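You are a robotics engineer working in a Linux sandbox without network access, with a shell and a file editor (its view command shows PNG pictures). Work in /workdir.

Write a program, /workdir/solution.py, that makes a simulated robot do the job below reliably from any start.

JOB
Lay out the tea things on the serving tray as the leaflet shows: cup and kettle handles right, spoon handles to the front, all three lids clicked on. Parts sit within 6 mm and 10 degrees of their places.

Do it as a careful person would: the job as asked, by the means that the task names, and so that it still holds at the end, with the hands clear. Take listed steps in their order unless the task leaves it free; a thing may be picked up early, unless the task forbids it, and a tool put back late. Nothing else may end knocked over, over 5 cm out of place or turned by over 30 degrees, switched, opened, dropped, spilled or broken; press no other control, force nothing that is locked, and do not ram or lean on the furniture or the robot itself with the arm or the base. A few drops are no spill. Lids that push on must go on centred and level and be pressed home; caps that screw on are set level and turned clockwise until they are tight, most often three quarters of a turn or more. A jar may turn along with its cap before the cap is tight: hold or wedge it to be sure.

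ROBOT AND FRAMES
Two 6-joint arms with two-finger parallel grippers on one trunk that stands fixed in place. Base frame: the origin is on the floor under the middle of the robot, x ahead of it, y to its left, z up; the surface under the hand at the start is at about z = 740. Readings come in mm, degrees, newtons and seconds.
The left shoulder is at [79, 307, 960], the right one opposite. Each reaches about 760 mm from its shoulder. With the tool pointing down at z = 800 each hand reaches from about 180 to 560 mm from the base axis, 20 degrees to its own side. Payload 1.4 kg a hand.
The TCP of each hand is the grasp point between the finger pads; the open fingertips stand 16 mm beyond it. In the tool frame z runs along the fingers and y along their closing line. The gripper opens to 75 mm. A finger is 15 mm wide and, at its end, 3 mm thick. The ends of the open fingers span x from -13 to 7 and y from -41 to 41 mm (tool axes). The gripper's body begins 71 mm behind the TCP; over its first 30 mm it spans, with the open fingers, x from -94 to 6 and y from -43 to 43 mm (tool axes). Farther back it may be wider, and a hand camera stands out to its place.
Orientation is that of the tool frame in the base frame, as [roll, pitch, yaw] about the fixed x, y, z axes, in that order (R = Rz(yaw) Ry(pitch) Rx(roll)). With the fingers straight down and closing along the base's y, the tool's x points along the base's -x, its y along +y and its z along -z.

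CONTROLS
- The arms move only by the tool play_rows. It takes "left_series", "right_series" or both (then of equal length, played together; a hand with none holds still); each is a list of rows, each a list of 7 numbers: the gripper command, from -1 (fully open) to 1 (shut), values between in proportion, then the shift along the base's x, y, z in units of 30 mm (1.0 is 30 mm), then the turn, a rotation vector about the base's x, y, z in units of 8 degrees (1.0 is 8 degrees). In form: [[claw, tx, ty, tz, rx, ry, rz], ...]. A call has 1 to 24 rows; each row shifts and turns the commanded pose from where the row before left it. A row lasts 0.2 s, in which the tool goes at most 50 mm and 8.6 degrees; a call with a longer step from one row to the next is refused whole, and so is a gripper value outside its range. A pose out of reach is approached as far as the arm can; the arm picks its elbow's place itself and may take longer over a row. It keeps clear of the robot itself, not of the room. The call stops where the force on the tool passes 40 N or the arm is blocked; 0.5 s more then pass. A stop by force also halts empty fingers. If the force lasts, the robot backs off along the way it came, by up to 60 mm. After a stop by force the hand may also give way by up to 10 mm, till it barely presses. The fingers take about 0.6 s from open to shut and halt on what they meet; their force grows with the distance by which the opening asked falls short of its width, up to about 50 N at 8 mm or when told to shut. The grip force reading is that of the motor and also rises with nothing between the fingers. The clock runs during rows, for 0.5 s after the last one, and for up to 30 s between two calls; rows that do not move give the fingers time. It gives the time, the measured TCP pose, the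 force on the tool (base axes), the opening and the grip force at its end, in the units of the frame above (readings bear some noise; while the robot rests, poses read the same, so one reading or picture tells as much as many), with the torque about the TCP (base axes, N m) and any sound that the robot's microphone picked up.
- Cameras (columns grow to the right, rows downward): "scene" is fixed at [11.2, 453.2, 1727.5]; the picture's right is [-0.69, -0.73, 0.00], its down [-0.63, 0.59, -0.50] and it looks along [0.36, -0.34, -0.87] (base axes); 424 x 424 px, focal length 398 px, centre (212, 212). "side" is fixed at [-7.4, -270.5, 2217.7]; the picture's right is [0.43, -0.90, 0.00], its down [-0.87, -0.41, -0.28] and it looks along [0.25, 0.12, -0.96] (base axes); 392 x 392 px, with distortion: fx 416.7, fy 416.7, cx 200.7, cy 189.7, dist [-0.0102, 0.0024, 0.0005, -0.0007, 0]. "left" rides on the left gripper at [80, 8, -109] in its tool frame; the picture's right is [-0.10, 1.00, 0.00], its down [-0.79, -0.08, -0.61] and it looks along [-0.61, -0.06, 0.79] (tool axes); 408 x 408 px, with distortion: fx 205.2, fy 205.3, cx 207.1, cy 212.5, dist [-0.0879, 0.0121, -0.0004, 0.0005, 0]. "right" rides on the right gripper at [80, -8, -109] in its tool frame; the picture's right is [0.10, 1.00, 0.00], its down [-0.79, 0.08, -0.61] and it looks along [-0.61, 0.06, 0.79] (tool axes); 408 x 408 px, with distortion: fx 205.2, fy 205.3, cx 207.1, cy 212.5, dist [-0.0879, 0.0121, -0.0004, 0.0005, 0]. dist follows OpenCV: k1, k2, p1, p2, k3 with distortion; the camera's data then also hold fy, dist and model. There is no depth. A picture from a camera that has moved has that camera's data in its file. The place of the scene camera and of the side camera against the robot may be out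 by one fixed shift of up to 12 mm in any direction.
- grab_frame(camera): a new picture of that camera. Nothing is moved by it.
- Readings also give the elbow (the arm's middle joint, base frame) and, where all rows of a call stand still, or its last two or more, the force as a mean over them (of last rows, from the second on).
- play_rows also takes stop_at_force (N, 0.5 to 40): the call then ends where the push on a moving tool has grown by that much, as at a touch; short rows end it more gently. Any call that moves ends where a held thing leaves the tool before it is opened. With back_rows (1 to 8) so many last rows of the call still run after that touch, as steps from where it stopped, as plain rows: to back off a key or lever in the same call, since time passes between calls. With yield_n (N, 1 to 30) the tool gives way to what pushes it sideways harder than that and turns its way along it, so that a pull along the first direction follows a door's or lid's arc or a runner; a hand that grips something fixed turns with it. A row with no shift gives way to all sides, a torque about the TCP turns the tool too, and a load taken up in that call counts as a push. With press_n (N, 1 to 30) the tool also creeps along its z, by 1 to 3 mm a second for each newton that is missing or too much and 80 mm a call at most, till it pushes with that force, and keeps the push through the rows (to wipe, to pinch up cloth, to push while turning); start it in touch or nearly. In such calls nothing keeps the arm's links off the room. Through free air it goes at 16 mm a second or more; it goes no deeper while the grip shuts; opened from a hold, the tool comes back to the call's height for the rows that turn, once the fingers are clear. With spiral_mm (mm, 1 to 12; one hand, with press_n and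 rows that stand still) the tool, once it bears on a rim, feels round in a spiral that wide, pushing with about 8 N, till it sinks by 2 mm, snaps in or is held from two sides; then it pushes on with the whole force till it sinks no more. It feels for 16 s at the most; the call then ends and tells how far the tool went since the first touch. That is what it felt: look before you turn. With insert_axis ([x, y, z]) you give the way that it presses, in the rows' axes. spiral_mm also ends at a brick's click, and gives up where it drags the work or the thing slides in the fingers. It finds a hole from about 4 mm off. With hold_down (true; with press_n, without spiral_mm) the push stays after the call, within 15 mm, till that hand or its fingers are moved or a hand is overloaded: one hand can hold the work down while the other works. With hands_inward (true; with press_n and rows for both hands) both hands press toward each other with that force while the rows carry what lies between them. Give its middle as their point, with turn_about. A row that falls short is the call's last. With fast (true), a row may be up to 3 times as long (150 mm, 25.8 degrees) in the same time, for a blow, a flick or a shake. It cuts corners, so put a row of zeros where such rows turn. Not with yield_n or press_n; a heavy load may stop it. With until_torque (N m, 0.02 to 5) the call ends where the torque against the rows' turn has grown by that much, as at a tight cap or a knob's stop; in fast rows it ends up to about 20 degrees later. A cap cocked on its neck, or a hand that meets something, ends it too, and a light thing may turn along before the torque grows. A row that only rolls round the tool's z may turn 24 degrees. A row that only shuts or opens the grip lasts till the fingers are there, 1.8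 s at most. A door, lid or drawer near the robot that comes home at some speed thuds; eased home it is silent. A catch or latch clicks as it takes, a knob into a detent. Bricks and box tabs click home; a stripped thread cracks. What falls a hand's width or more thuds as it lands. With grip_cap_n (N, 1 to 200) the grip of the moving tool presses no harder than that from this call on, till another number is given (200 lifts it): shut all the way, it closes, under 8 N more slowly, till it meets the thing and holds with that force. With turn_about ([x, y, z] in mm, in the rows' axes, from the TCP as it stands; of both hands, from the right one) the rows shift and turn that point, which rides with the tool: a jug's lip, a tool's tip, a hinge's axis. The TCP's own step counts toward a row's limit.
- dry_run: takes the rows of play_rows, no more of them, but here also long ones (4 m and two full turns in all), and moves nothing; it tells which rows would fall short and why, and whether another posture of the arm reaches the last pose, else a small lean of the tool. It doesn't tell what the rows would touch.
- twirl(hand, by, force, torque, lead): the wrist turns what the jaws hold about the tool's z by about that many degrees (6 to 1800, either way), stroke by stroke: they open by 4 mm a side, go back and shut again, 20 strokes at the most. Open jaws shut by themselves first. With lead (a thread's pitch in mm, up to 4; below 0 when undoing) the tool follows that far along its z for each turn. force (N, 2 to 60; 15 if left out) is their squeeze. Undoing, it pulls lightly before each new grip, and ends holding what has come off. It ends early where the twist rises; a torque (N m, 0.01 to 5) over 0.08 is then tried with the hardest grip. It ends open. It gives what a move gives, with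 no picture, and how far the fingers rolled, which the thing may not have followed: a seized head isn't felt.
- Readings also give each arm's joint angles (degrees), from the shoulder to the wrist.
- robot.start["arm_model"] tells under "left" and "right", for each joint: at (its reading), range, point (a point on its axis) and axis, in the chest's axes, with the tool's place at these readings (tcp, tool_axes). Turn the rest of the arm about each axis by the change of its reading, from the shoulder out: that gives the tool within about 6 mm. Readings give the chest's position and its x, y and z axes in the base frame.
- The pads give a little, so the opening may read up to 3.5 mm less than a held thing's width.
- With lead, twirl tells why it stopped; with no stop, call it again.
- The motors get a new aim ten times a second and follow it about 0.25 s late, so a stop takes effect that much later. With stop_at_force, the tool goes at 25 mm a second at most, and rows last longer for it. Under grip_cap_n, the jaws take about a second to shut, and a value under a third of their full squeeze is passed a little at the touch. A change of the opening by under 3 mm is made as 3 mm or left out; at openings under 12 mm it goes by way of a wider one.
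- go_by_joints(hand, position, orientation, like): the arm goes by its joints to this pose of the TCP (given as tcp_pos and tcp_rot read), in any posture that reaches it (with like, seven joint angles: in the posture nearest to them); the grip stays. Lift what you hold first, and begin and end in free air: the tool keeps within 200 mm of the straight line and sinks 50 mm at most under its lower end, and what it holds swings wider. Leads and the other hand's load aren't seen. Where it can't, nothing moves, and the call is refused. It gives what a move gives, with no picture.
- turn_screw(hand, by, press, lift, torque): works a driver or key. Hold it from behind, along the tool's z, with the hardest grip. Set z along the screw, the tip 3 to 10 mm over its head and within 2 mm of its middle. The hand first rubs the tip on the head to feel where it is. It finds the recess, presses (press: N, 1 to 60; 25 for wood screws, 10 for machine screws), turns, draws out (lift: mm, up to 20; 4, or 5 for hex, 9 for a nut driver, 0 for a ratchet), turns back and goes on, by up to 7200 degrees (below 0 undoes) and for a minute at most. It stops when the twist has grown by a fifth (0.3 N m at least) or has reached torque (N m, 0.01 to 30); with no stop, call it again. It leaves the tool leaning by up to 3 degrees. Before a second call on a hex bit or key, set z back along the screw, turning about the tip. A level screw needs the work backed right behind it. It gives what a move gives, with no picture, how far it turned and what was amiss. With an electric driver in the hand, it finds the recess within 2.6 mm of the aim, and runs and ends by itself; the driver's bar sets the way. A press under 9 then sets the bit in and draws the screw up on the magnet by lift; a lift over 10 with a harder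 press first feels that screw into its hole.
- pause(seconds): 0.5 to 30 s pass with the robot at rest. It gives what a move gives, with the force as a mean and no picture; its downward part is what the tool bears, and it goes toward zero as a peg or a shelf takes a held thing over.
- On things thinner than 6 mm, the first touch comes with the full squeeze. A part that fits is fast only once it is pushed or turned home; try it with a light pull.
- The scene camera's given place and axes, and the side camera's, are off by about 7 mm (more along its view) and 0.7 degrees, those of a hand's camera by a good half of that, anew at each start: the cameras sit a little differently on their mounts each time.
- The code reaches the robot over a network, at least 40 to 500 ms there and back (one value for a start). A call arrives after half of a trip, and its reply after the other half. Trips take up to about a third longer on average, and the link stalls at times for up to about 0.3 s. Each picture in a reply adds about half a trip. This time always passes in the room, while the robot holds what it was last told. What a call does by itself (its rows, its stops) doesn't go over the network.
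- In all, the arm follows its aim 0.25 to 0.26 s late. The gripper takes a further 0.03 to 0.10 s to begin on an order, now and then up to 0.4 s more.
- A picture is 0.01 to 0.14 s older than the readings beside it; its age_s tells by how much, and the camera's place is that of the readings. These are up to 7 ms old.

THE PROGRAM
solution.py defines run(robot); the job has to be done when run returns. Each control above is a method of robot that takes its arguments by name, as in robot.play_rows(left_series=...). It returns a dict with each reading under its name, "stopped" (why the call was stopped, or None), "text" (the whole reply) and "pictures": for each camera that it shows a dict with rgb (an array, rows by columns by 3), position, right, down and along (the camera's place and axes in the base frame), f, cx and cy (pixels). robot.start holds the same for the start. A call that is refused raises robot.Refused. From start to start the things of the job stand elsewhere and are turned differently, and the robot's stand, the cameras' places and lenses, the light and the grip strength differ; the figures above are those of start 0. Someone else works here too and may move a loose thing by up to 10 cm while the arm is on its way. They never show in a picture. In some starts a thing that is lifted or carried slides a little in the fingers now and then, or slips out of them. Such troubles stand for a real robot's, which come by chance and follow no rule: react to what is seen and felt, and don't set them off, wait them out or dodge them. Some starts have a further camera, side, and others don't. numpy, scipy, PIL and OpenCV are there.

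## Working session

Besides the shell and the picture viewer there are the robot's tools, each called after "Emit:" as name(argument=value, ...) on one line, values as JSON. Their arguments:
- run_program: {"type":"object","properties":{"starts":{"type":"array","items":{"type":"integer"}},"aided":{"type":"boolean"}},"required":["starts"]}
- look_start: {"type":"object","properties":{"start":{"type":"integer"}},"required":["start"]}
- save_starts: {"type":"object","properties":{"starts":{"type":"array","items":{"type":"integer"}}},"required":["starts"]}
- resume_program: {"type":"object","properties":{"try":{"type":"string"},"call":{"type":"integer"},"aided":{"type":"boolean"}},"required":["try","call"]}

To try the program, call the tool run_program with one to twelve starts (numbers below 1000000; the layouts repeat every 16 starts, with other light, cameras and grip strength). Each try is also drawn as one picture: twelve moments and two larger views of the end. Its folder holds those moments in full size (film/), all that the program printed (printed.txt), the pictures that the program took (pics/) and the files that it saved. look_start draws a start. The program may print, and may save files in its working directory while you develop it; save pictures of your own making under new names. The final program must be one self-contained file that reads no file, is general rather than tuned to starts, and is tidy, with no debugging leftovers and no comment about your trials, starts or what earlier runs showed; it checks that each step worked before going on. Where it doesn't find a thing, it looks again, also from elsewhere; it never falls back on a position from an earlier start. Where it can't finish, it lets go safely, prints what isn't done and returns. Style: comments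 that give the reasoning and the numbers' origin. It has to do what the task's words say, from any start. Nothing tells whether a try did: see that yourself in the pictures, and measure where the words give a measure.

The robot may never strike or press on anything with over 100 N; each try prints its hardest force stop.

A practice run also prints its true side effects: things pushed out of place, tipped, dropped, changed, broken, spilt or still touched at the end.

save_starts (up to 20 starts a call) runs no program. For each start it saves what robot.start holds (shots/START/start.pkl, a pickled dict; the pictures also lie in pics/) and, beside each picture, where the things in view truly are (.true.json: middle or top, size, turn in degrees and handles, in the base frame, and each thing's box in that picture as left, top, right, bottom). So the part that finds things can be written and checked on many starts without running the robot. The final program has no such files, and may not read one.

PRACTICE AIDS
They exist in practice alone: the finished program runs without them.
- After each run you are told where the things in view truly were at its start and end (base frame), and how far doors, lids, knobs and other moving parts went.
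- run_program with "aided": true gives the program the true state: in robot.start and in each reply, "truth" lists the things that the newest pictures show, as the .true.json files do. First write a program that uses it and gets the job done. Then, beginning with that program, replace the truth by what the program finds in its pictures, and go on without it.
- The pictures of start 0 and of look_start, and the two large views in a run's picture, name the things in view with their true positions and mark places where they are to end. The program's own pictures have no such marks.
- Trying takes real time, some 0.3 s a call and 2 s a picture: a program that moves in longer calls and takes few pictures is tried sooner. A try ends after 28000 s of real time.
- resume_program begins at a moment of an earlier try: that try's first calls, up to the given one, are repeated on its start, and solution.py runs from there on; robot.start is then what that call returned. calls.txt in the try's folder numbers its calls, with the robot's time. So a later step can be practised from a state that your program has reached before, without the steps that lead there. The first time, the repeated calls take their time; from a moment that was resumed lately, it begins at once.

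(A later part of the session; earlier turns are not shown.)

```bash
cd /workdir; ls; wc -l src/*; ls runs | tail -5; cat mkdev.py; cat dev.py
```

```text
cal0.pkl
cal1.pkl
dev.py
e1.py
e2.py
e3.py
e4.py
e5.py
e6.py
ed.py
ex1.py
ex2.py
ex3.py
ex4.py
ex5.py
ex6.py
ex7.py
ex8.py
ex9.py
fr.py
geo.py
kin.py
leaf.pkl
lg.sh
lib.py
mk.sh
mkdev.py
pics
poses0.pkl
runs
sa.sh
shapes0.py
shots
show.py
sm.sh
smoke.py
solution.py
src
src_bak_a
start0
t1.py
t10.py
t11.py
t12.py
t13.py
t14.py
t15.py
t16.py
t2.py
t20.py
t21.py
t22.py
t23.py
t24.py
t25.py
t26.py
t27.py
t28.py
t3.py
t30.py
t31.py
t32.py
t33.py
t34.py
t35.py
t36.py
t37.py
t38.py
t39.py
t4.py
t40.py
t41.py
t42.py
t43.py
t44.py
t45.py
t46.py
t47.py
t48.py
t49.py
t5.py
t50.py
t51.py
t52.py
t53.py
t54.py
t55.py
t56.py
t57.py
t58.py
t6.py
t7.py
t8.py
t9.py
up.py
v
   165 src/p1_kin.py
   423 src/p2_arm.py
   129 src/p3_tray.py
   132 src/p4_mesh.py
   260 src/p5_parts.py
   294 src/p6_see.py
   183 src/p7_plan.py
   622 src/p8_job.py
  2208 total
031_start4
031_start6
031_start7
032_start3
032_start4
"""mkdev.py [run:place] [places=a,b] [extra.py]"""
import sys,glob,pickle,base64,zlib,ast
s=''.join(open(f).read() for f in sorted(glob.glob('/workdir/src/p[1-8]_*.py')));d=open('/workdir/dev.py').read()
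for a in sys.argv[1:]:
    if a.startswith('places='): d=d.replace('PLACES=None','PLACES='+repr(a[7:].split(',')))
    elif a.endswith('.py'): d+=open(a).read()
    else:
        r,p=a.split(':');b=pickle.load(open(f'/workdir/runs/{r}/check.pkl','rb'))[p]
        d=d.replace('RESUME=None','RESUME='+repr(base64.b64encode(zlib.compress(b))));print('resume',r,'call',pickle.loads(b)['n'])
ast.parse(s+d);open('/workdir/solution.py','w').write(s+d)

# ======================= development wrapper =======================
import pickle,time,base64,traceback,zlib
RESUME=None
PLACES=None
class Spy:
    def __init__(s,robot,n=0): s.r=robot;s.n=n;s.start=robot.start;s.Refused=robot.Refused;s.t=0;s.truth={};s.last=None
    def __getattr__(s,name):
        f=getattr(s.r,name)
        def g(**k):
            s.n+=1;r=f(**k);s.t=r.get('t',s.t)
            for t in r.get('truth') or []: s.truth.setdefault(t['name'],{});s.last=r['truth']
            snd=r.get("heard")
            if r.get('stopped') or snd: L(f'   !! {snd} {(r.get("stopped") or "").split("hand): ")[-1][:60]}',*[l[-40:] for l in r['text'].split('\n') if 'first touch' in l])
            return r
        return g
_log=open('log.txt','w');SPY=None;VIEWS=[]
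def L(*a): print(f'[{SPY.n} {SPY.t:.0f}s]',*a,file=_log,flush=True)
def R(v,d=1): return np.round(np.asarray(v,float),d).tolist()
def describe(G):
    z=G[:3,2];return f"tilt {np.degrees(np.arccos(-z[2]))*(1 if G[2,0]<=0 else -1):.0f} at {np.round(G[:3,3]).astype(int).tolist()}"
_look=Arm.look
def look(arm):
    v=_look(arm);v.i=len(VIEWS)
    VIEWS.append(dict(tag='run',h=arm.hand,rgb=v.rgb.astype(np.uint8),pose=v.pose,tcp=v.tcp,state=v.state,gap=v.gap,n=SPY.n,truth=SPY.last,fits=[],pic=dict(f=v.focal[0],fy=v.focal[1],cx=v.centre[0]+.5,cy=v.centre[1]+.5,dist=v.dist)));return v
Arm.look=look
_fit=fit;QUIET=[True];SC=[]
nm=lambda sh:next(k for k,v in JOB.kinds.items() if v.shape is sh)
def fit(bodies,views,others,spread,frame=None,window=None):
    r=_fit(bodies,views,others,spread,frame,window)
    SC.append(r[1])
    if not QUIET[0]:
        F=bodies[0][1] if frame is None else frame
        d=between(np.eye(4),inv(F)@r[0]@inv(bodies[0][1])@F)
        L(f'   fit v{[v.i for v in views]} {nm(bodies[0][0])} d={R(d)} s={r[1]:.2f} n={r[2]:.0f}')
        for v in views: VIEWS[v.i]['fits'].append(dict(bodies=[(nm(a),b) for a,b in bodies],others=[(nm(a),b) for a,b in others],spread=spread,frame=frame,pose=r[0],score=r[1]))
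    return r
_find=find
def find(kind,*a):
    q=QUIET[0];QUIET[0]=True;r=_find(kind,*a);QUIET[0]=q
    if not q: L('   find',kind.name,[(round(s,2),R(t.pose[:2,3],0)) for s,t in r[:3]])
    return r
_settle=Arm.settle
def settle(arm,T,*a,**k):
    n=SPY.n;b=between(arm.pose,T);r=_settle(arm,T,*a,**k);L(f'   settle {R(b[:3])} -> {R(between(arm.pose,T))} in {SPY.n-n}');return r
Arm.settle=settle
_grip=Arm.grip
def grip(arm,o,*a,**k):
    b=arm.pose;_grip(arm,o,*a,**k);L(f'   grip {o:.0f} gap {arm.gap:.1f} F {arm.reply[arm.hand+"_grip_force"]:.0f} moved {R(between(b,arm.pose)[:3])}')
Arm.grip=grip
TN={'kettle':'kettle','glass':'glass','napkin pack':'napkin pack','coaster':'coaster','stand':'napkin stand','saucer':'saucer','cup':'cup','spoon':'spoon','tea tub':'tea tub','sugar tub':'sugar tub','tea pack':'bag pack','sugar pack':'sachet','tray':'tray'}
def truly(job,place):
    T=getattr(SPY,'last',None);name=PLAN[place][0]
    if not T or name not in TN: return ''
    for t in T:
        if 'tray' in t['name']: job._tt=stood(*t['centre'][:2],TABLE,t['yaw'])
    if not hasattr(job,'_tt'): return ''
    p=place
    while PLAN[p][1]!='tray': p=PLAN[p][1]
    G=job._tt@shift(*{**RINGS,**FRAMES}[p][:2]);o=[]
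    for t in T:
        if TN[name] in t['name']:
            P=stood(*t['centre'][:2],t['foot_top_z'][0],t['yaw'])@shift({'kettle':-22.5,'cup':-13.3}.get(name,0));D=inv(G)@P
            o.append((norm(D[:2,3]),f"TRUE {R(D[:2,3])} yaw {wrap(yaw_of(D),job.kinds[name].period or 1):.1f} z {R(np.array(t['foot_top_z'])-TABLE)} tilt {t.get('tilt',0)}"))
    return min(o)[1] if o else ''
FR=[]
_follow=Arm.follow
def follow(arm,*legs,**k):
    q0=arm.q
    try: _follow(arm,*legs,**k)
    finally:
        if len(legs[-1]): FR.append(dict(h=arm.hand,q0=q0,to=np.array(legs[-1][-1]),q=arm.q,aim=arm.aim,way=arm.way,load=arm.load,speed=k.get('speed',45),touch=k.get('touch',False),n=SPY.n))
    if k.get('touch'): L(f'   reached, left {R(between(forward(arm.hand,arm.q),forward(arm.hand,legs[-1][-1])))} F {R(arm.force,0)}')
Arm.follow=follow
_press=Arm.press
def press(arm,*a):
    b=arm.pose;n=SPY.n;r=_press(arm,*a);L(f'   press {r} in {SPY.n-n-1} moved {R(between(b,arm.pose)[:3])}');return r
Arm.press=press
LASTB=['']
def _binit(s,m): Exception.__init__(s,m);LASTB[0]=m[:60];L('   blocked:',m[:90])
Blocked.__init__=_binit
class Dev(Job):
    def take(s,move):
        thing=move.thing;L(f'  take {thing.kind.name} at {R(thing.pose[:3,3],0)} {move.arm.hand} {describe(thing.pose@move.open)} open {move.opening:.0f} skew {abs(move.open-move.shut).max()>0}');return Job.take(s,move)
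    def put(s,move,*a):
        r=Job.put(s,move,*a)
        if r: G=s.goal(a[0]);L(f'   stands {R(between(np.eye(4),inv(G)@move.thing.pose@min(move.kind.turns,key=lambda T:abs(wrap(yaw_of(inv(G)@move.thing.pose@T))))))}')
        return r
    def destination(s,move,place):
        aim,f=Job.destination(s,move,place);L(f'  put {"FINAL" if f else "stage"} {R(aim[:3,3],0)} {describe(move.touch_down(aim))} level {move.level}');return aim,f
    def lower(s,move,*a):
        r=Job.lower(s,move,*a);L(f'   high {r[1]:.1f}');return r
    def in_hand(s,move,view,spread):
        h=move.held;q=QUIET[0];QUIET[0]=True;SC.clear();r=Job.in_hand(s,move,view,spread);QUIET[0]=q
        W=view.tcp;c=apply(W,(-3,0,8));d=between(W@h@inv(W@h)@shift(*c),W@move.held@inv(W@h)@shift(*c))
        VIEWS[view.i]['fits'].append(dict(bodies=[(move.kind.name,W@h)],others=[(nm(a),b) for a,b in s.others(move.thing)],spread=spread,frame=None,pose=W@move.held,score=SC[0],held=h))
        L(f'   in_hand v{view.i} d={R(d)} s={SC[0]:.2f}/{max(SC[1:]):.2f} gap {move.arm.gap:.1f} lean {tilt_of(W@move.held):.0f}');return r
    def recover(s,move):
        L('  RECOVER',LASTB[0],'gap',move.arm.gap);return Job.recover(s,move)
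    def look_for(s,thing,*a):
        L('  LOOK FOR',thing.kind.name);return Job.look_for(s,thing,*a)
    def lay(s,place):
        s.checkpoint(place);L(f'{place.upper()} cpu {time.process_time():.0f}')
        try: return Job.lay(s,place)
        finally: L(f' = {place}',truly(s,place))
    def survey(s):
        L('SURVEY');QUIET[0]=True;Job.survey(s);QUIET[0]=False;L('survey',len(s.things))
    def checkpoint(s,tag):
        st=dict(n=SPY.n,things=[(t.kind.name,t.pose,t.place) for t in s.things],out=s.out and s.out.hand,
            arms={h:{k:({a:b for a,b in v.items() if a not in('pictures','text','truth')} if k=='reply' else v) for k,v in vars(a).items() if k not in('robot','frictions')}|dict(fr=[vars(f) for f in a.frictions]) for h,a in s.arms.items()})
        CHECK.setdefault(tag,pickle.dumps(st));pickle.dump(CHECK,open('check.pkl','wb'))
CHECK={}
def dev_job(robot):
    global SPY,JOB
    SPY=Spy(robot)
    if RESUME:
        st=pickle.loads(zlib.decompress(base64.b64decode(RESUME)));SPY.n=st['n']
        SPY.start={**st['arms']['left']['reply'],**st['arms']['right']['reply']}
    JOB=job=Dev(SPY)
    for t in robot.start.get('truth') or []:
        if 'tray' in t['name']: job._tt=stood(*t['centre'][:2],TABLE,t['yaw'])
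    if RESUME:
        job.things=[]
        for a,P,pl in st['things']: job.things.append(Thing(job.kinds[a],P));job.things[-1].place=pl
        job.tray=job.things[0];job.surveyed=True;job.out=job.arms.get(st['out']);QUIET[0]=False
        for h in HANDS:
            for f,v in zip(job.arms[h].frictions,st["arms"][h].pop("fr")): vars(f).update(dict(doubts=0*v["misses"]+.1)|v)
            vars(job.arms[h]).update(st['arms'][h])
    return job
def dev_end(job):
    pickle.dump(dict(log=VIEWS,fr=FR,errors={h:job.arms[h].errors for h in HANDS},tray=job.tray.pose),open('log.pkl','wb'))
    print('cpu',round(time.process_time()))
def run(robot):
    job=dev_job(robot)
    try:
        if not RESUME: job.calibrate();job.survey()
        for place in PLACES or PLAN:
            if not any(t.place==place for t in job.things):
                try: job.lay(place)
                except (Blocked,Lost) as e:
                    L('FAILED',place,repr(e));print('FAILED',place,repr(e))
                    break
        job.checkpoint('end');job.park(job.out,job.terrain())
    except Exception: L(traceback.format_exc());print('crash')
    finally: dev_end(job)
```

```bash
cd /workdir; cat src/p8_job.py
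```

```text
# ----------------------------------------------------------------------------------------------
# The job
# ----------------------------------------------------------------------------------------------


# The leaflet's steps 2 to 6, in its order. For each place: what goes there, what that rests on, the
# height of its foot on that, and the height of the edge that it has to be lowered past.
PLAN = {
    "stand": ("stand", "tray", TRAY_FLOOR, RIB_TOP),
    "tea": ("tea tub", "tray", TRAY_FLOOR, RIB_TOP),
    "sugar": ("sugar tub", "tray", TRAY_FLOOR, RIB_TOP),
    "kettle": ("kettle", "tray", TRAY_FLOOR, RIB_TOP),
    "sugar pack": ("sugar pack", "sugar", 4, 40),
    "tea pack": ("tea pack", "tea", 4, 40),
    "napkins": ("napkin pack", "stand", 8, 56),
    "sugar lid": ("sugar lid", "sugar", 33, 40),
    "tea lid": ("tea lid", "tea", 33, 40),
    "kettle lid": ("kettle lid", "kettle", 128, 132),
    "right saucer": ("saucer", "tray", TRAY_FLOOR, RIB_TOP),
    "left saucer": ("saucer", "tray", TRAY_FLOOR, RIB_TOP),
    "coaster": ("coaster", "tray", TRAY_FLOOR, RIB_TOP),
    "sweet": ("sweet", "tray", TRAY_FLOOR, RIB_TOP),
    "left spoon": ("spoon", "tray", TRAY_FLOOR, RIB_TOP),
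    "right spoon": ("spoon", "tray", TRAY_FLOOR, RIB_TOP),
    "glass": ("glass", "coaster", 3, 13),
    "left cup": ("cup", "left saucer", 5, 9),
    "right cup": ("cup", "right saucer", 5, 9),
}
# The plainest things first: each that is found rules out a spot for the rest.
SEARCH_ORDER = ("basket", "kettle", "napkin pack", "glass", "saucer", "cup", "coaster", "kettle lid",
                "tea lid", "sugar lid", "tea pack", "sugar pack", "tea tub", "sugar tub", "stand",
                "sweet", "spoon")
# Where each arm looks round, from the tray's middle.
ROUNDS = {"left": [(230, 40), (230, 200), (150, 380), (40, 460), (-30, 380)],
          "right": [(-90, -520), (-90, -340), (60, -330), (60, -520), (220, -550), (350, -500),
                    (370, -320), (220, -350), (230, -150), (230, 0)]}
HOVER = 45.0             # the hand looks from this far above a grasp
# How far poses may be off, along and about x, y and z: that of a thing that was seen before, of one
# that has just been set down, and that of the arm itself.
STANDING = np.array([4, 4, 1.0, 0.3, 0.3, 5])
SET_DOWN = np.array([5, 5, 2.0, 2.5, 2.5, 6])
SEATED = np.array([3, 3, 0.7, 0.5, 0.5, 4])
DRIFT = np.array([2, 2, 1.0, 0.15, 0.15, 0.3])
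# The same for a thing in the jaws, in the axes of in_hand: just taken, since then, and if it slides.
TAKEN = np.array([1.5, 0.7, 1.0, 1.5, 1.5, 3])
KEPT = np.array([0.5, 0.3, 0.5, 0.5, 0.7, 0.7])
SLID = np.array([5, 1, 5, 4, 6, 3])
SEEN = 0.17              # the least score at which a thing is taken to be there
NEAR, SQUARE = 3.8, 6.0  # the job's 6 mm and 10 degrees, less what one picture may be off by


class Lost(Exception):
    """A step can't be done."""


class Move:
    """One carry: an arm, its grasp in the thing's frame, and the aims that the thing may be taken
    to, each with what speaks against the rest of the way from there (the first is the goal)."""

    def __init__(self, arm, thing, grasp, side, aims):
        self.arm, self.thing, self.kind, self.aims = arm, thing, thing.kind, aims
        self.open, self.shut = self.kind.opens[grasp, side], self.kind.shuts[grasp, side]
        self.width, self.opening = self.kind.widths[grasp], self.kind.openings[grasp]
        self.origin = thing.pose     # where it is taken from
        self.held = None             # its pose in the tool's frame, while it is in the jaws
        self.level = False           # whether the hand is to turn so that it comes down level
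        self.target = thing.pose @ self.open     # where the hand is headed

    @property
    def carried(self):
        return None if self.held is None else apply(self.held, self.kind.bulk)

    def touch_down(self, aim):
        """The hand's pose at which the held thing touches down for the pose aim.

        A leaning thing lands on its lowest point, and then falls flat about that point."""
        hand = aim @ (inv(self.held) if self.level else self.shut)
        if self.kind.period:
            hand = turn(2, yaw_of(aim) - yaw_of(hand @ self.held)) @ hand
        pose = hand @ self.held
        lowest = self.kind.skin[(self.kind.skin @ pose[2, :3]).argmin()]
        low = -unit(pose[2, :2]) * min(tilt_of(pose) / 8, 1) * norm(lowest[:2])
        return shift(*aim[:3, 3] + upright(pose)[:3, :2] @ low - apply(pose, (*low, lowest[2]))) @ hand

    def gripped(self):
        return self.arm.claw > 0.9 and max(self.width - 6, 1) < self.arm.gap < self.width * 1.5 + 10


class Job:
    def __init__(self, robot):
        self.robot = robot
        self.arms = {hand: Arm(robot, hand) for hand in HANDS}
        self.kinds = make_kinds()
        # Only where to look first: the tray lies before the robot, its front toward it.
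        self.tray = Thing(self.kinds["tray"], stood(335, 50, TABLE, -90))
        self.things = []
        self.board = self.kinds["board"].shape, np.eye(4)
        self.surveyed = False
        self.out = None          # the arm that is away from its rest
        self.move = None         # the carry that has been begun and not ended

    def terrain(self, *without):
        def unknown(x, y):
            local = apply(inv(self.tray.pose), np.stack([x, y, x], -1))
            return (abs(local[..., :2]) > (230, 165)).any(-1) | (self.tray not in self.things)
        return Terrain([t for t in self.things if t not in without], None if self.surveyed else unknown)

    def travel(self, arm, goal, terrain, gap=OPEN, carried=None, rest=3):
        if self.out not in (arm, None):
            self.park(self.out, terrain)
        self.out = arm
        arm.sync()
        legs = route(arm, terrain, goal, max(gap, arm.gap), carried)
        if carried is None:
            arm.follow(*legs, speed=75, rest=rest, claw=1 - 2 * gap / OPEN)
        else:
            arm.follow(*legs, speed=40, rest=rest)

    def park(self, arm, terrain):
        side = np.sign(BASE[arm.hand][1])
        self.out = None
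        self.travel(arm, shift(300, side * 440, 1010) @ tool(side * 30, 18), terrain, rest=0)
        self.out = None

    # -- getting to know the arms and the table

    def calibrate(self):
        """Let each camera see the tray's outlines from postures as unlike as possible."""
        sightings, views = [], []
        self.park(self.arms["left"], self.terrain())
        for arm in self.arms.values():
            tried = []
            while sum(s[0] is arm for s in sightings) < 12 and len(tried) < 20:
                terrain, known = self.terrain(), any(s[0] is arm for s in sightings)
                aside = (70 * np.cos(2.4 * len(tried)), 40 * np.sin(2.4 * len(tried)), 0)
                poses, q, steep = viewpoints(arm, terrain, apply(self.tray.pose, aside),
                                             (200, 260, 330) if known else (330,))
                if known:
                    choice = norm((q[:, None] - tried) * (2, 2, 1.5, 1, 1.3, 0.6)).min(1).argmax()
                else:
                    choice = (steep - abs(q[:, 5]) / 500).argmax()
                tried.append(q[choice])
                with suppress(Blocked):
                    self.travel(arm, poses[choice], terrain)
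                view = arm.look()
                views.append(view)
                seen = camera_from_tray(view, self.tray.pose, *(
                    (30, 6) if known else (60, 9) if sightings else (160, 24)))
                if seen is None:
                    continue
                if not sightings:
                    T = view.pose @ inv(seen[0])
                    self.tray.pose = stood(*T[:2, 3], TABLE, yaw_of(T))
                    self.things.append(self.tray)
                sightings.append((arm, view.state, *seen))
                self.tray.pose, _ = calibrate(sightings, self.tray.pose)
        # That leaves open, by a centimetre, how far off the table is; the robot's board tells.
        for view in views:
            view.pose = view.arm.true_from(view.state) @ view.arm.mount()
        pose, score, _ = fit([self.board], views, [], (15, 1, 1, 0.1, 0.1, 0.1), shift(BOARD_FRONT, 0, BOARD_TOP),
                             window((24, 1.5), *[None] * 5))
        off = pose[0, 3] * (score > 0.15)
        self.tray.pose = shift(-off) @ self.tray.pose
        for arm in self.arms.values():
            arm.errors[12] -= off

    def look_round(self, arm, targets, distances):
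        """A picture of each target, from as steeply above as the arm can."""
        terrain, views = self.terrain(), []
        for target in targets:
            poses, q, steep = viewpoints(arm, terrain, np.array([*target, TABLE]), distances)
            if len(q):
                with suppress(Blocked):
                    self.travel(arm, poses[(steep - norm(q - arm.q) / 1200).argmax()], terrain)
                    views.append(arm.look())
        return views

    def ground(self, xy):
        """The height of what a thing would stand on there."""
        for thing in self.things:
            if thing.kind.name in ("tray", "basket") and thing.covers(np.array([*xy, TABLE])):
                return TABLE + (TRAY_FLOOR if thing is self.tray else 4)
        return TABLE

    def find_leaflet(self, views):
        """It stands square to the table, some 300 mm behind the tray's middle."""
        kind, (x, y) = self.kinds["leaflet"], self.tray.pose[:2, 3]
        near = best_views(views, np.array([x + 340, y, TABLE + 60]))
        fits = [fit([(kind.shape, stood(x + dx, y + dy, TABLE, -90))], near, [], (20, 20, 1, 0.2, 0.2, 2),
                    window=window((18, 3), (21, 3), None, None, None, (3, 1.5)))
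                for dx in (285, 320) for dy in range(-90, 151, 30)]
        self.things.append(Thing(kind, max(fits, key=lambda entry: entry[1])[0]))

    def missing(self, name):
        return self.kinds[name].count - sum(thing.kind.name == name for thing in self.things)

    def find_missing(self, views):
        for name in filter(self.missing, SEARCH_ORDER):
            taken = [thing for thing in self.things if thing.kind.name != "basket"]
            found = find(self.kinds[name], views, (500, 0), (360, 700), self.ground, self.others(), taken)
            self.things += [thing for score, thing in found[:self.missing(name)] if score > SEEN]

    def survey(self):
        """Look over the whole table, and again from other places while things are missing."""
        views = []
        for aside in ((0, 0), (45, 70), (-45, -70)):
            for hand in ("left", "right"):
                views += self.look_round(self.arms[hand], self.tray.pose[:2, 3] + ROUNDS[hand] + aside,
                                         (300, 350, 400, 460))
            if self.missing("leaflet"):
                self.find_leaflet(views)
            self.find_missing(views)
            if not any(map(self.missing, SEARCH_ORDER)):
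                break
        self.surveyed = True

    # -- planning

    def at(self, place):
        return self.tray if place == "tray" else next(t for t in self.things if t.place == place)

    def goal(self, place):
        """The pose that the leaflet gives the thing of this place."""
        name, host, foot, _ = PLAN[place]
        if host == "tray":
            return self.tray.pose @ shift(*{**RINGS, **FRAMES}[place][:2], foot)
        T = self.at(host).pose @ shift(z=foot)
        if name == "napkin pack":
            # Nothing holds it along its slot: halfway between the stand's middle and the outline's.
            T = T @ shift(apply(inv(T), self.goal(host)[:3, 3])[0] / 2)
        return stood(*T[:3, 3], yaw_of(self.tray.pose)) if name == "cup" else T

    def stagings(self, kind, terrain):
        """Poses, well spread, in which a thing can stand for a while on bare table or tray."""
        right = min(t.pose[1, 3] for t in self.things)
        spots = np.array(list(itertools.product(range(230, 620, 12), np.arange(
            right + 20, self.tray.pose[1, 3] + 200, 12))))
        ground = np.array([self.ground(xy) for xy in spots])
        points, poses = kind.shape.surface(12), []
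        for yaw in np.arange(0, kind.period or 1, 30) + yaw_of(self.tray.pose):
            placed = np.c_[spots, ground][:, None] + apply(turn(2, yaw), points)
            near = terrain.near[terrain.cells(placed)]
            # The foot needs 5 mm of flat ground around it; more room is the better.
            clear = (near < np.maximum(ground[:, None] + 1, placed[..., 2] - 4)[..., None]).all(1)
            room = clear.sum(1) * clear[:, 2]
            while room.max() > 0:
                k = room.argmax()
                poses.append(stood(*spots[k], ground[k], yaw))
                room[norm(spots - spots[k]) < (110 if kind.period else 60)] = 0
        return poses

    def choose(self, thing, goal):
        """The first carry of the easiest way to the goal: directly, or with rests for a new grasp."""
        kind, terrain, arms = thing.kind, self.terrain(thing), list(self.arms.values())
        plain = ~kind.skew

        def costs(pose, grasps, gaps, some):
            table = np.full((2, *grasps.shape[:2]), np.inf)
            table[:, some] = [rate(arm, terrain, pose @ grasps[some], gaps[some, None], kind.entry)
                              for arm in arms]
            return table + kind.costs[:, None] / 2

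        def as_skew(table):
            # A skew grasp ends like the plain one that it is listed after.
            return table[:, np.maximum.accumulate(np.arange(len(plain)) * plain)]

        start = costs(thing.pose, kind.opens, kind.openings, np.ones_like(plain))
        start = np.where(kind.skew[:, None], start + kind.costs[:, None] / 2, start)
        aims, onward = [shift(z=kind.drop) @ goal], np.zeros(1)
        ends = [as_skew(costs(aims[0], kind.shuts, kind.loose, plain))]
        if (start.min(2) + ends[0].min(2))[:, plain].min() > 6:
            aims += self.stagings(kind, terrain)
            ends += [as_skew(costs(pose, kind.opens, kind.openings, plain)) for pose in aims[1:]]
            least = np.array([table.min(2).ravel() for table in ends])
            hops = np.array([(row + least).min(1) for row in least]) + 3
            onward = hops[:, 0]
            onward[0] = 0
            onward = np.minimum(onward, (hops + onward).min(1))
        total = start.min(2) + np.array(ends).min(3) + onward[:, None, None]
        if not np.isfinite(total.min()):
            return np.inf, None
        _, hand, grasp = np.unravel_index(total.argmin(), total.shape)
        return total.min(), Move(arms[hand], thing, grasp, start[hand, grasp].argmin(),
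                                 list(zip(aims, onward)))

    def destination(self, move, place):
        """The aim, turned as suits the arm, for the thing as it is now held; and if it is the place.

        A saucer always comes down leaning. Anything else that has slid too far for the hand to set
< truncated lines 292-346 >
...if it isn't there."""
        kind, others = thing.kind, self.others(thing)
        pose, score, _ = fit([thing.body], views, others, spread,
                             window=around(kind, reach) if window is None else window)
        return pose if score * (1 + likeness(kind.shape, pose, views, others)) / 2 > SEEN else None

    def second_view(self, arm, thing, first):
        """One view can't tell higher from farther off: this one is from 35 degrees aside, if it can be."""
        middle = apply(thing.pose, (0, 0, thing.kind.level))
        poses, q, steep = viewpoints(arm, self.terrain(), middle, (190, 240, 300))
        sights = (poses @ arm.mount())[:, :3, 3] - middle
        apart = np.degrees(np.arccos(unit(sights) @ unit(first.eye - middle)))
        hidden = self.terrain(thing).clearance(middle + unit(sights)[:, None] * np.arange(50, 190, 15)[:, None]) < 20
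        merit = apart.clip(0, 35) / 35 + 1.5 * steep - hidden.mean(1) - norm(sights) / 400 - norm(q - arm.q) / 500
        for choice in np.argsort(-merit)[:3]:
            with suppress(Blocked):
                self.travel(arm, poses[choice], self.terrain())
                break
        return arm.look()

    def inspect(self, arm, thing, closely):
        """See how a thing stands that has been set down, be it askew on an edge."""
        views = [arm.look()]
        if closely:
            views.append(self.second_view(arm, thing, views[0]))
        for view in views:
            self.square_up(view, thing.pose, thing)
        turns = (12, 4) if thing.kind.period else None
        pose = self.spot(thing, views, SET_DOWN if closely else STANDING,
                         window=window((12, 1.5), (12, 1.5), (3, 3) if closely else None, None, None, turns))
        if pose is None:
            self.look_for(thing, thing.middle)
        else:
            thing.pose = pose

    def look_for(self, thing, last):
        """Find a thing that isn't where it was: near the point last, and then farther off."""
        thing.place, views = None, []
        for radius, count, needed in ((70, 3, 1.5 * SEEN), (170, 5, SEEN), (300, 7, SEEN)):
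            for angle in np.arange(count) * 2 * np.pi / count:
                target = last[:2] + radius * np.array([np.cos(angle), np.sin(angle)])
                views += self.look_round(self.arms["left" if target[1] > 60 else "right"], [target],
                                         (280, 340, 400, 460))
            taken = [t for t in self.things if t.kind.name not in ("basket", "tray") and t is not thing]
            found = find(thing.kind, views, last[:2], (radius + 70,) * 2, self.ground,
                         self.others(thing), taken)
            if found and found[0][0] > needed:
                thing.pose = found[0][1].pose
                return
        self.things.remove(thing)
        self.survey()

    def in_hand(self, move, view, spread):
        """Find how the thing lies in the jaws: as expected, unless a slide explains the view better.
        Gives whether it has slid far.

        The axes are the level line in the pads, the closing line and the third, about upright."""
        across = view.tcp[:3, 1]
        level = unit(np.cross(across, (0, 0, 1)))
        frame = view.tcp @ shift(-3, 0, 8)
        frame[:3, :3] = np.c_[level, across, np.cross(level, across)]
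        expected, others = view.tcp @ move.held, self.others(move.thing)

        def tried(pose, spread, reach):
            twists = window(*zip(reach, (1.5, 1.5, 1.5, 3, 3, 3)))
            return fit([(move.kind.shape, pose)], [view], others, spread, frame, twists[twists[:, 2] < 2])

        # A saucer droops from its rim; other things swing about the closing line. Nothing slides up.
        swings = turn(0, (-24, -12, 0, 12, 24)) if move.kind.entry else turn(1, (-14, 0, 14))
        steady, score, count = tried(expected, spread, 2 * spread)
        slid, better, _ = max((tried(frame @ swing @ inv(frame) @ expected, SLID, (12, 1.5, 9, 6, 6, 3))
                               for swing in swings), key=lambda entry: entry[1])
        move.thing.pose = slid if better - 1.1 * score > max(0.04, 6 / max(count, 1)) else steady
        move.held = inv(view.tcp) @ move.thing.pose
        return norm(between(expected, move.thing.pose)) > 5

    def amiss(self, thing, place):
        """How far the thing is from sitting in the place; up to 1 is good enough."""
        off = inv(self.goal(place)) @ thing.pose
        return max(norm(off[:3, 3] * (1, 1, 0.7)) / NEAR, tilt_of(off) / SQUARE,
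                   abs(wrap(yaw_of(off), thing.kind.period or 1)) / SQUARE)

    # -- handling

    def reach_for(self, arm, pose, rise, point, entry=0.0):
        """Go down to the pose, settling on the way where nothing is touched yet: rise above it.

        The point of the tool is what has to go in exactly."""
        before = shift(z=rise) @ backed(pose, entry)
        arm.follow(line(arm, arm.pose, shift(z=7) @ before), speed=20, rest=1)
        arm.follow(line(arm, shift(z=7) @ before, before), speed=7, rest=1)
        arm.settle(before, 0.9, point)
        return line(arm, before, pose, 6)

    def back_off(self, move, height=HOVER):
        """Go up from a grasp, the way the fingers came if they are empty, and out from the board."""
        arm, start = move.arm, move.arm.pose
        corners = [start, shift(z=8) @ start if move.held is not None else backed(start, move.kind.entry)]
        end = hover(arm, self.terrain(move.thing), corners[1], height - 8 * (move.held is not None),
                    arm.gap, move.carried)
        out = end[0, 3] - corners[1][0, 3]
        corners += [shift(out, 0, out / 3 if move.held is not None else min(2 * out, height)) @ corners[1], end]
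        way = np.vstack([line(arm, a, b, 7) for a, b in zip(corners, corners[1:])])
        arm.follow(way[:np.argmin(np.r_[leeway(way) > 0, False])], speed=14, rest=3)

    def take(self, move):
        """Look at the thing, grip it and lift it. Gives False if it needs another grasp after all."""
        arm, thing, kind = move.arm, move.thing, move.kind
        arm.snapped = False
        terrain = self.terrain()
        self.travel(arm, hover(arm, terrain, backed(move.target, kind.entry), HOVER, move.opening),
                    terrain, move.opening)
        pose = self.spot(thing, [arm.look()], STANDING)
        if pose is None:
            raise Blocked("it isn't there")
        thing.pose, thing.place = pose, None
        grasp = pose @ move.open
        if leeway(arm.solve(grasp)) < 2.5:
            return False
        tips = apply(grasp, hand_solids(move.opening)[0][0])[:, 2].min()
        rise = 1 if kind.entry else pose[2, 3] + kind.shape.high[2] + 3 - tips
        arm.follow(self.reach_for(arm, grasp, rise, (0, 0, 12), kind.entry), speed=7, rest=1, touch=True)
        arm.settle(grasp, 1.6, height=0.8, tries=2, touch=True)
        before = arm.pose
        arm.grip(0, 6, grip_cap_n=kind.squeeze)
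        if not move.gripped():
            raise Blocked("the jaws missed it")
        spread = TAKEN
        if kind.entry:
            move.held = hanging(inv(pose) @ before)
        else:
            # The jaws have centred the thing, and have turned it some way into line with them.
            middle, skew = apply(move.shut, (-3, 0, 8)), wrap(yaw_of(move.open) - yaw_of(move.shut))
            held = inv(arm.pose) @ pose
            move.held = shift(y=-apply(held, middle)[1]) @ held @ about(middle, turn(2, 0.7 * skew))
            spread = TAKEN + abs(skew) * np.array([0.12, 0, 0, 0, 0, 0.25])
        move.origin = pose @ move.open @ inv(move.shut)
        arm.load = kind.weight
        self.back_off(move)
        if not move.gripped():
            raise Blocked("it slipped out")
        self.in_hand(move, arm.look(), spread)
        if not kind.entry:
            move.width = max(move.width, arm.gap)
        return True

    def lower(self, move, view, host, aim, rise, drop):
        """From over the aim, which is given in the frame of the thing host: line the held thing up
        with it, and lower it. Gives the aim as the arm has it, and how much too high the thing stays."""
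        arm, point = move.arm, move.held[:3, 3]
        drift = self.square_up(view, host.pose @ aim, move.thing)
        if host is not self.tray:
            pose = self.spot(host, [view], SEATED)
            host.pose = host.pose if pose is None else pose
        aim = drift @ host.pose @ aim
        if move.kind.entry:
            # Let go, a leaning saucer slides down the finger by some 4 mm.
            aim = shift(*-11 * (aim @ move.shut @ move.held)[:2, 2]) @ aim
        pose = move.touch_down(aim)
        way = self.reach_for(arm, pose, rise + 4, point)
        if rise > 15:
            # On a long way down the joints stray again.
            again = shift(z=0 if drop else 4) @ pose
            arm.follow(line(arm, arm.pose, again, 6), speed=7, rest=1, touch=True)
            arm.settle(again, 1.0, point, tries=3, touch=True)
        if not drop:
            # Aimed a little low, and then left to its weight, the thing is sure to come down.
            arm.follow(line(arm, arm.pose, shift(z=-1.5) @ pose, 6), speed=7, rest=1, touch=True)
            arm.unload()
        elif rise <= 15:
            arm.follow(way, speed=7, rest=1, touch=True)
        return aim, arm.pose[2, 3] - pose[2, 3]

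    def put(self, move, place=None, misses=()):
        """Set the held thing down at the best of its aims, and see how it stands. Gives whether that
        was the place. misses: the hand's pose and how far off the thing stood, at earlier goes."""
        arm, thing, kind, landings = move.arm, move.thing, move.kind, 0
        for _ in range(14):
            aim, final = self.destination(move, place)
            _, host, foot, mouth = PLAN[place] if final else (None, "tray", 0, 3)
            host, drop, lid = self.at(host), kind.drop * final, final and place.endswith("lid")
            rise, terrain, move.target = max(mouth - foot - drop, 0), self.terrain(thing), move.touch_down(aim)
            self.travel(arm, hover(arm, terrain, move.target, rise + 22, arm.gap, move.carried), terrain,
                        arm.gap, move.carried)
            view = arm.look()
            if not move.gripped():
                raise Blocked("it slipped out")
            if self.in_hand(move, view, KEPT):
                continue
            # A miss is likely to come again if the hand is turned as it was then. What keeps landing
            # on an edge is tried 2 mm to one side.
            aside = (landings > 1) * 2 * np.array([np.cos(2.4 * landings), np.sin(2.4 * landings)])
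            aside -= final * sum(miss / 2 for pose, miss in misses if norm(between(pose, move.target)[3:]) < 25)
            reached, high = self.lower(move, view, host, inv(host.pose) @ shift(*aside) @ aim, rise, drop)
            landings += 1
            if arm.press() or landings > 6 if lid else high < 4.5 or kind.entry or not final or landings > 3:
                break
            arm.load = kind.weight
            self.back_off(move, rise + 22 - high)
        else:
            raise Blocked("it keeps sliding in the jaws")
        thing.pose = shift(z=-drop) @ reached
        self.let_go(move, reached, loosened(move.width) if final else move.opening)
        self.inspect(arm, thing, closely=final)
        return final

    def let_go(self, move, aim, opening):
        arm, kind = move.arm, move.kind
        if kind.entry:
            # The saucer's far side is down already; the lower finger lets the rest down.
            pose, leaning = arm.pose, arm.pose @ move.held
            rim = unit(apply(inv(move.held), (-3, 0, 0)) * (1, 1, 0)) * SAUCER_RIM[0] + (0, 0, SAUCER_RIM[1])
            flat = stood(*aim[:3, 3], yaw_of(leaning))
            way = apply(flat, rim) - apply(leaning, rim) + pad_normal(pose) * (opening - move.width) / 2
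        move.held = None
        arm.grip(opening)
        if arm.gap < opening - 4:
            # The fingers bear on something from inside, and would lift it.
            arm.grip(arm.gap - 1.5)
        if kind.entry:
            arm.follow(line(arm, arm.pose, shift(*way) @ pose, 4), speed=5, touch=True)
        self.back_off(move)

    def recover(self, move):
        """After a carry has gone wrong: set the thing down if it is still held, else find it anew."""
        arm, thing, where = move.arm, move.thing, move.arm.pose[:3, 3]
        arm.troubles.append(np.nan_to_num(arm.solve(move.target)))
        if move.held is not None and move.gripped() and not arm.snapped:
            arm.load = move.kind.weight
            self.back_off(move, 25)
            move.aims = [(move.origin, 0)] + [(pose, 1) for pose in self.stagings(move.kind, self.terrain(thing))]
            self.put(move)
            return
        if move.held is not None:
            thing.pose = stood(*where[:2], self.ground(where[:2]), yaw_of(thing.pose))
        arm.load, move.held = 0.0, None
        arm.grip(max(move.opening, arm.gap))
        self.back_off(move)
        self.look_for(thing, thing.middle)

    def next_move(self, place):
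        """The best first carry for any thing that could go to the place; it looks again if there is none."""
        name = PLAN[place][0]
        for _ in range(2):
            things = [thing for thing in self.things if thing.kind.name == name and not thing.place]
            options = [self.choose(thing, self.goal(place)) for thing in things]
            cost, move = min(options, key=lambda option: option[0], default=(np.inf, None))
            if move:
                return move
            for thing in things:
                self.look_for(thing, thing.middle)
        raise Lost(f"the {name} is " + ("out of reach" if things else "not to be seen"))

    def lay(self, place):
        """Bring a thing to the place, carry by carry, until a picture shows that it sits there."""
        misses = []
        for attempt in range(12):
            with suppress(Blocked):
                if self.move:
                    self.recover(self.move)
                    self.move = None
                self.move = move = self.next_move(place)
                final = self.take(move) and self.put(move, place, misses)
                self.move = None
                if final and self.sits(move, place, 1 + 0.05 * attempt):
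                    move.thing.place = place
                    return
                miss = move.thing.pose[:2, 3] - self.goal(place)[:2, 3]
                if final and norm(miss) < 12:
                    misses.append((move.target, miss))
        raise Lost(f"the {PLAN[place][0]} won't sit")

    def sits(self, move, place, allowed):
        if place.endswith("lid"):
            return move.arm.snapped
        # A pack that lies in its tub is as well placed as it can be.
        return self.amiss(move.thing, place) < allowed * (1.6 if place.endswith("pack") else 1)
```

```bash
cd /workdir; sed -n 288,348p src/p8_job.py; cat sm.sh lg.sh
```

```text
    def destination(self, move, place):
        """The aim, turned as suits the arm, for the thing as it is now held; and if it is the place.

        A saucer always comes down leaning. Anything else that has slid too far for the hand to set
        it level is put down so as well, on the way, and taken anew."""
        if place:
            move.aims[0] = shift(z=move.kind.drop) @ self.goal(place), 0
        poses = np.array([pose for pose, _ in move.aims])[:, None] @ move.kind.turns
        gaps = np.full(len(poses), move.opening)
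        gaps[:bool(place)] = loosened(move.width)
        cost = rate(move.arm, self.terrain(move.thing), poses[:, :, None] @ [move.shut, inv(move.held)],
                    gaps[:, None, None], move.kind.entry, lack=6.0)
        cost += np.array([onward for _, onward in move.aims])[:, None, None]
        lean = tilt_of(move.shut @ move.held)
        if move.kind.entry:
            cost[..., 1] = np.inf
        else:
            cost[..., 0] += 1 + lean
            if place and lean > 4:
                cost[0, :, 0] = np.inf
        if not np.isfinite(cost.min()):
            raise Blocked("there is no room for the hand")
        k, spin, move.level = np.unravel_index(cost.argmin(), cost.shape)
        return poses[k, spin], bool(place) and k == 0

    # -- keeping track

    def others(self, *without):
        return [self.board] + [thing.body for thing in self.things if thing not in without]

    def on_tray(self):
        return [self.tray] + [thing for thing in self.things if thing.place]

    def square_up(self, view, near, *without):
        """Correct the view's pose so that the tray and what is on it show where they are known to be.

        Gives what is left of the arm's errors in this posture, close to the pose near."""
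        scene = [thing for thing in self.on_tray() if thing not in without
                 and (thing is self.tray or norm(thing.pose[:2, 3] - near[:2, 3]) < 130)]

        def tried(spread, reach, step, turns):
            return fit([thing.body for thing in scene], [view], self.others(*scene), spread,
                       shift(*near[:3, 3]), window((reach, step), (reach, step), None, None, None, turns))

        pose, score, count = tried(DRIFT, 4.5, 1.5, None)
        if count > 60 and score < 0.4:
            # A good fit finds 0.35 to 0.6 of the edges. The tray may have been pushed.
            pushed, better, _ = tried(DRIFT * (6, 6, 1, 1, 1, 7), 26, 2, (4, 1))
            if better > max(score + 0.08, 0.3):
                push = stood(*pushed[:2, 3], TABLE, yaw_of(pushed)) @ inv(self.tray.pose)
                for thing in self.on_tray():
                    thing.pose = push @ thing.pose
                pose, score = pushed, better
        drift = pose @ inv(self.tray.pose) if score > 0.2 and count > 20 else np.eye(4)
        view.pose, view.tcp = inv(drift) @ view.pose, inv(drift) @ view.tcp
        return drift

    def spot(self, thing, views, spread, reach=6.0, window=None):
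        """The thing's pose as the views show it, near where it should be; None if it isn't there."""
        kind, others = thing.kind, self.others(thing)
        pose, score, _ = fit([thing.body], views, others, spread,
#!/bin/bash
# one line per run: attempts per place and troubles
for r in "$@"; do echo "== $r"; python3 - "$r" <<'PY'
import sys,re
out=[];n=0;ev=[]
for l in open(f'/workdir/runs/{sys.argv[1]}/log.txt'):
    t=l.split('] ',1)[-1].strip()
    if t.startswith('take'): n+=1
    elif t.startswith('RECOVER'): ev.append('R:'+re.sub(r"Blocked\(|['\")]",'',t[8:].split(' gap')[0])[:22])
    elif t.startswith('LOOK FOR'): ev.append('LF')
    elif t.startswith('SURVEY') and out: ev.append('SV')
    elif t.startswith('!!') and t!='!! snap': ev.append('!'+t[3:].replace('None','').strip()[:20])
    elif t.startswith('press False'): ev.append('nosnap')
    elif t.startswith('= '):
        m=re.match(r'= (.*?) ?(TRUE \[(.*?), (.*?)\] yaw (\S+) z .* tilt (\S+))?$',t);p=m[1].replace('left ','L').replace('right ','R').replace('sugar ','s').replace('tea ','t').replace('kettle ','k')
        s=p+(f'*{n}' if n!=1 else '')
        if m[2]:
            e=(float(m[3])**2+float(m[4])**2)**.5
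            if e>4.5 or abs(float(m[5]))>6 or float(m[6])>4: s+=f' BAD({e:.0f}mm,{m[5]},t{m[6]})'
        import collections;c=collections.Counter(ev)
        if ev or s!=p: out.append(s+(' ['+','.join(k+(f'x{v}' if v>1 else '') for k,v in c.items())+']' if ev else ''))
        else: out.append('.')
        n=0;ev=[]
    elif t.startswith('FAILED'): out.append(t[:70]);break
    elif 'Error' in t or re.match(r'\w*(Blocked|Lost|StopIteration)',t): out.append('CRASH '+t[:90])
print(' '.join(out))
PY
done
#!/bin/bash
# lg.sh run [from-regex] [to-regex]
f=/workdir/runs/$1/log.txt
awk -v a="$2" -v b="$3" 'a==""||$0~a{p=1} p&&b!=""&&$0~b{exit} p' $f | grep -v settle | sed 's/^\[\([0-9]*\) [0-9]*s\]/\1/; s/, /,/g; s/  */ /g; s/-0\.0/0/g; s/\.0\([],]\)/\1/g' | cut -c1-${W:-150}
```

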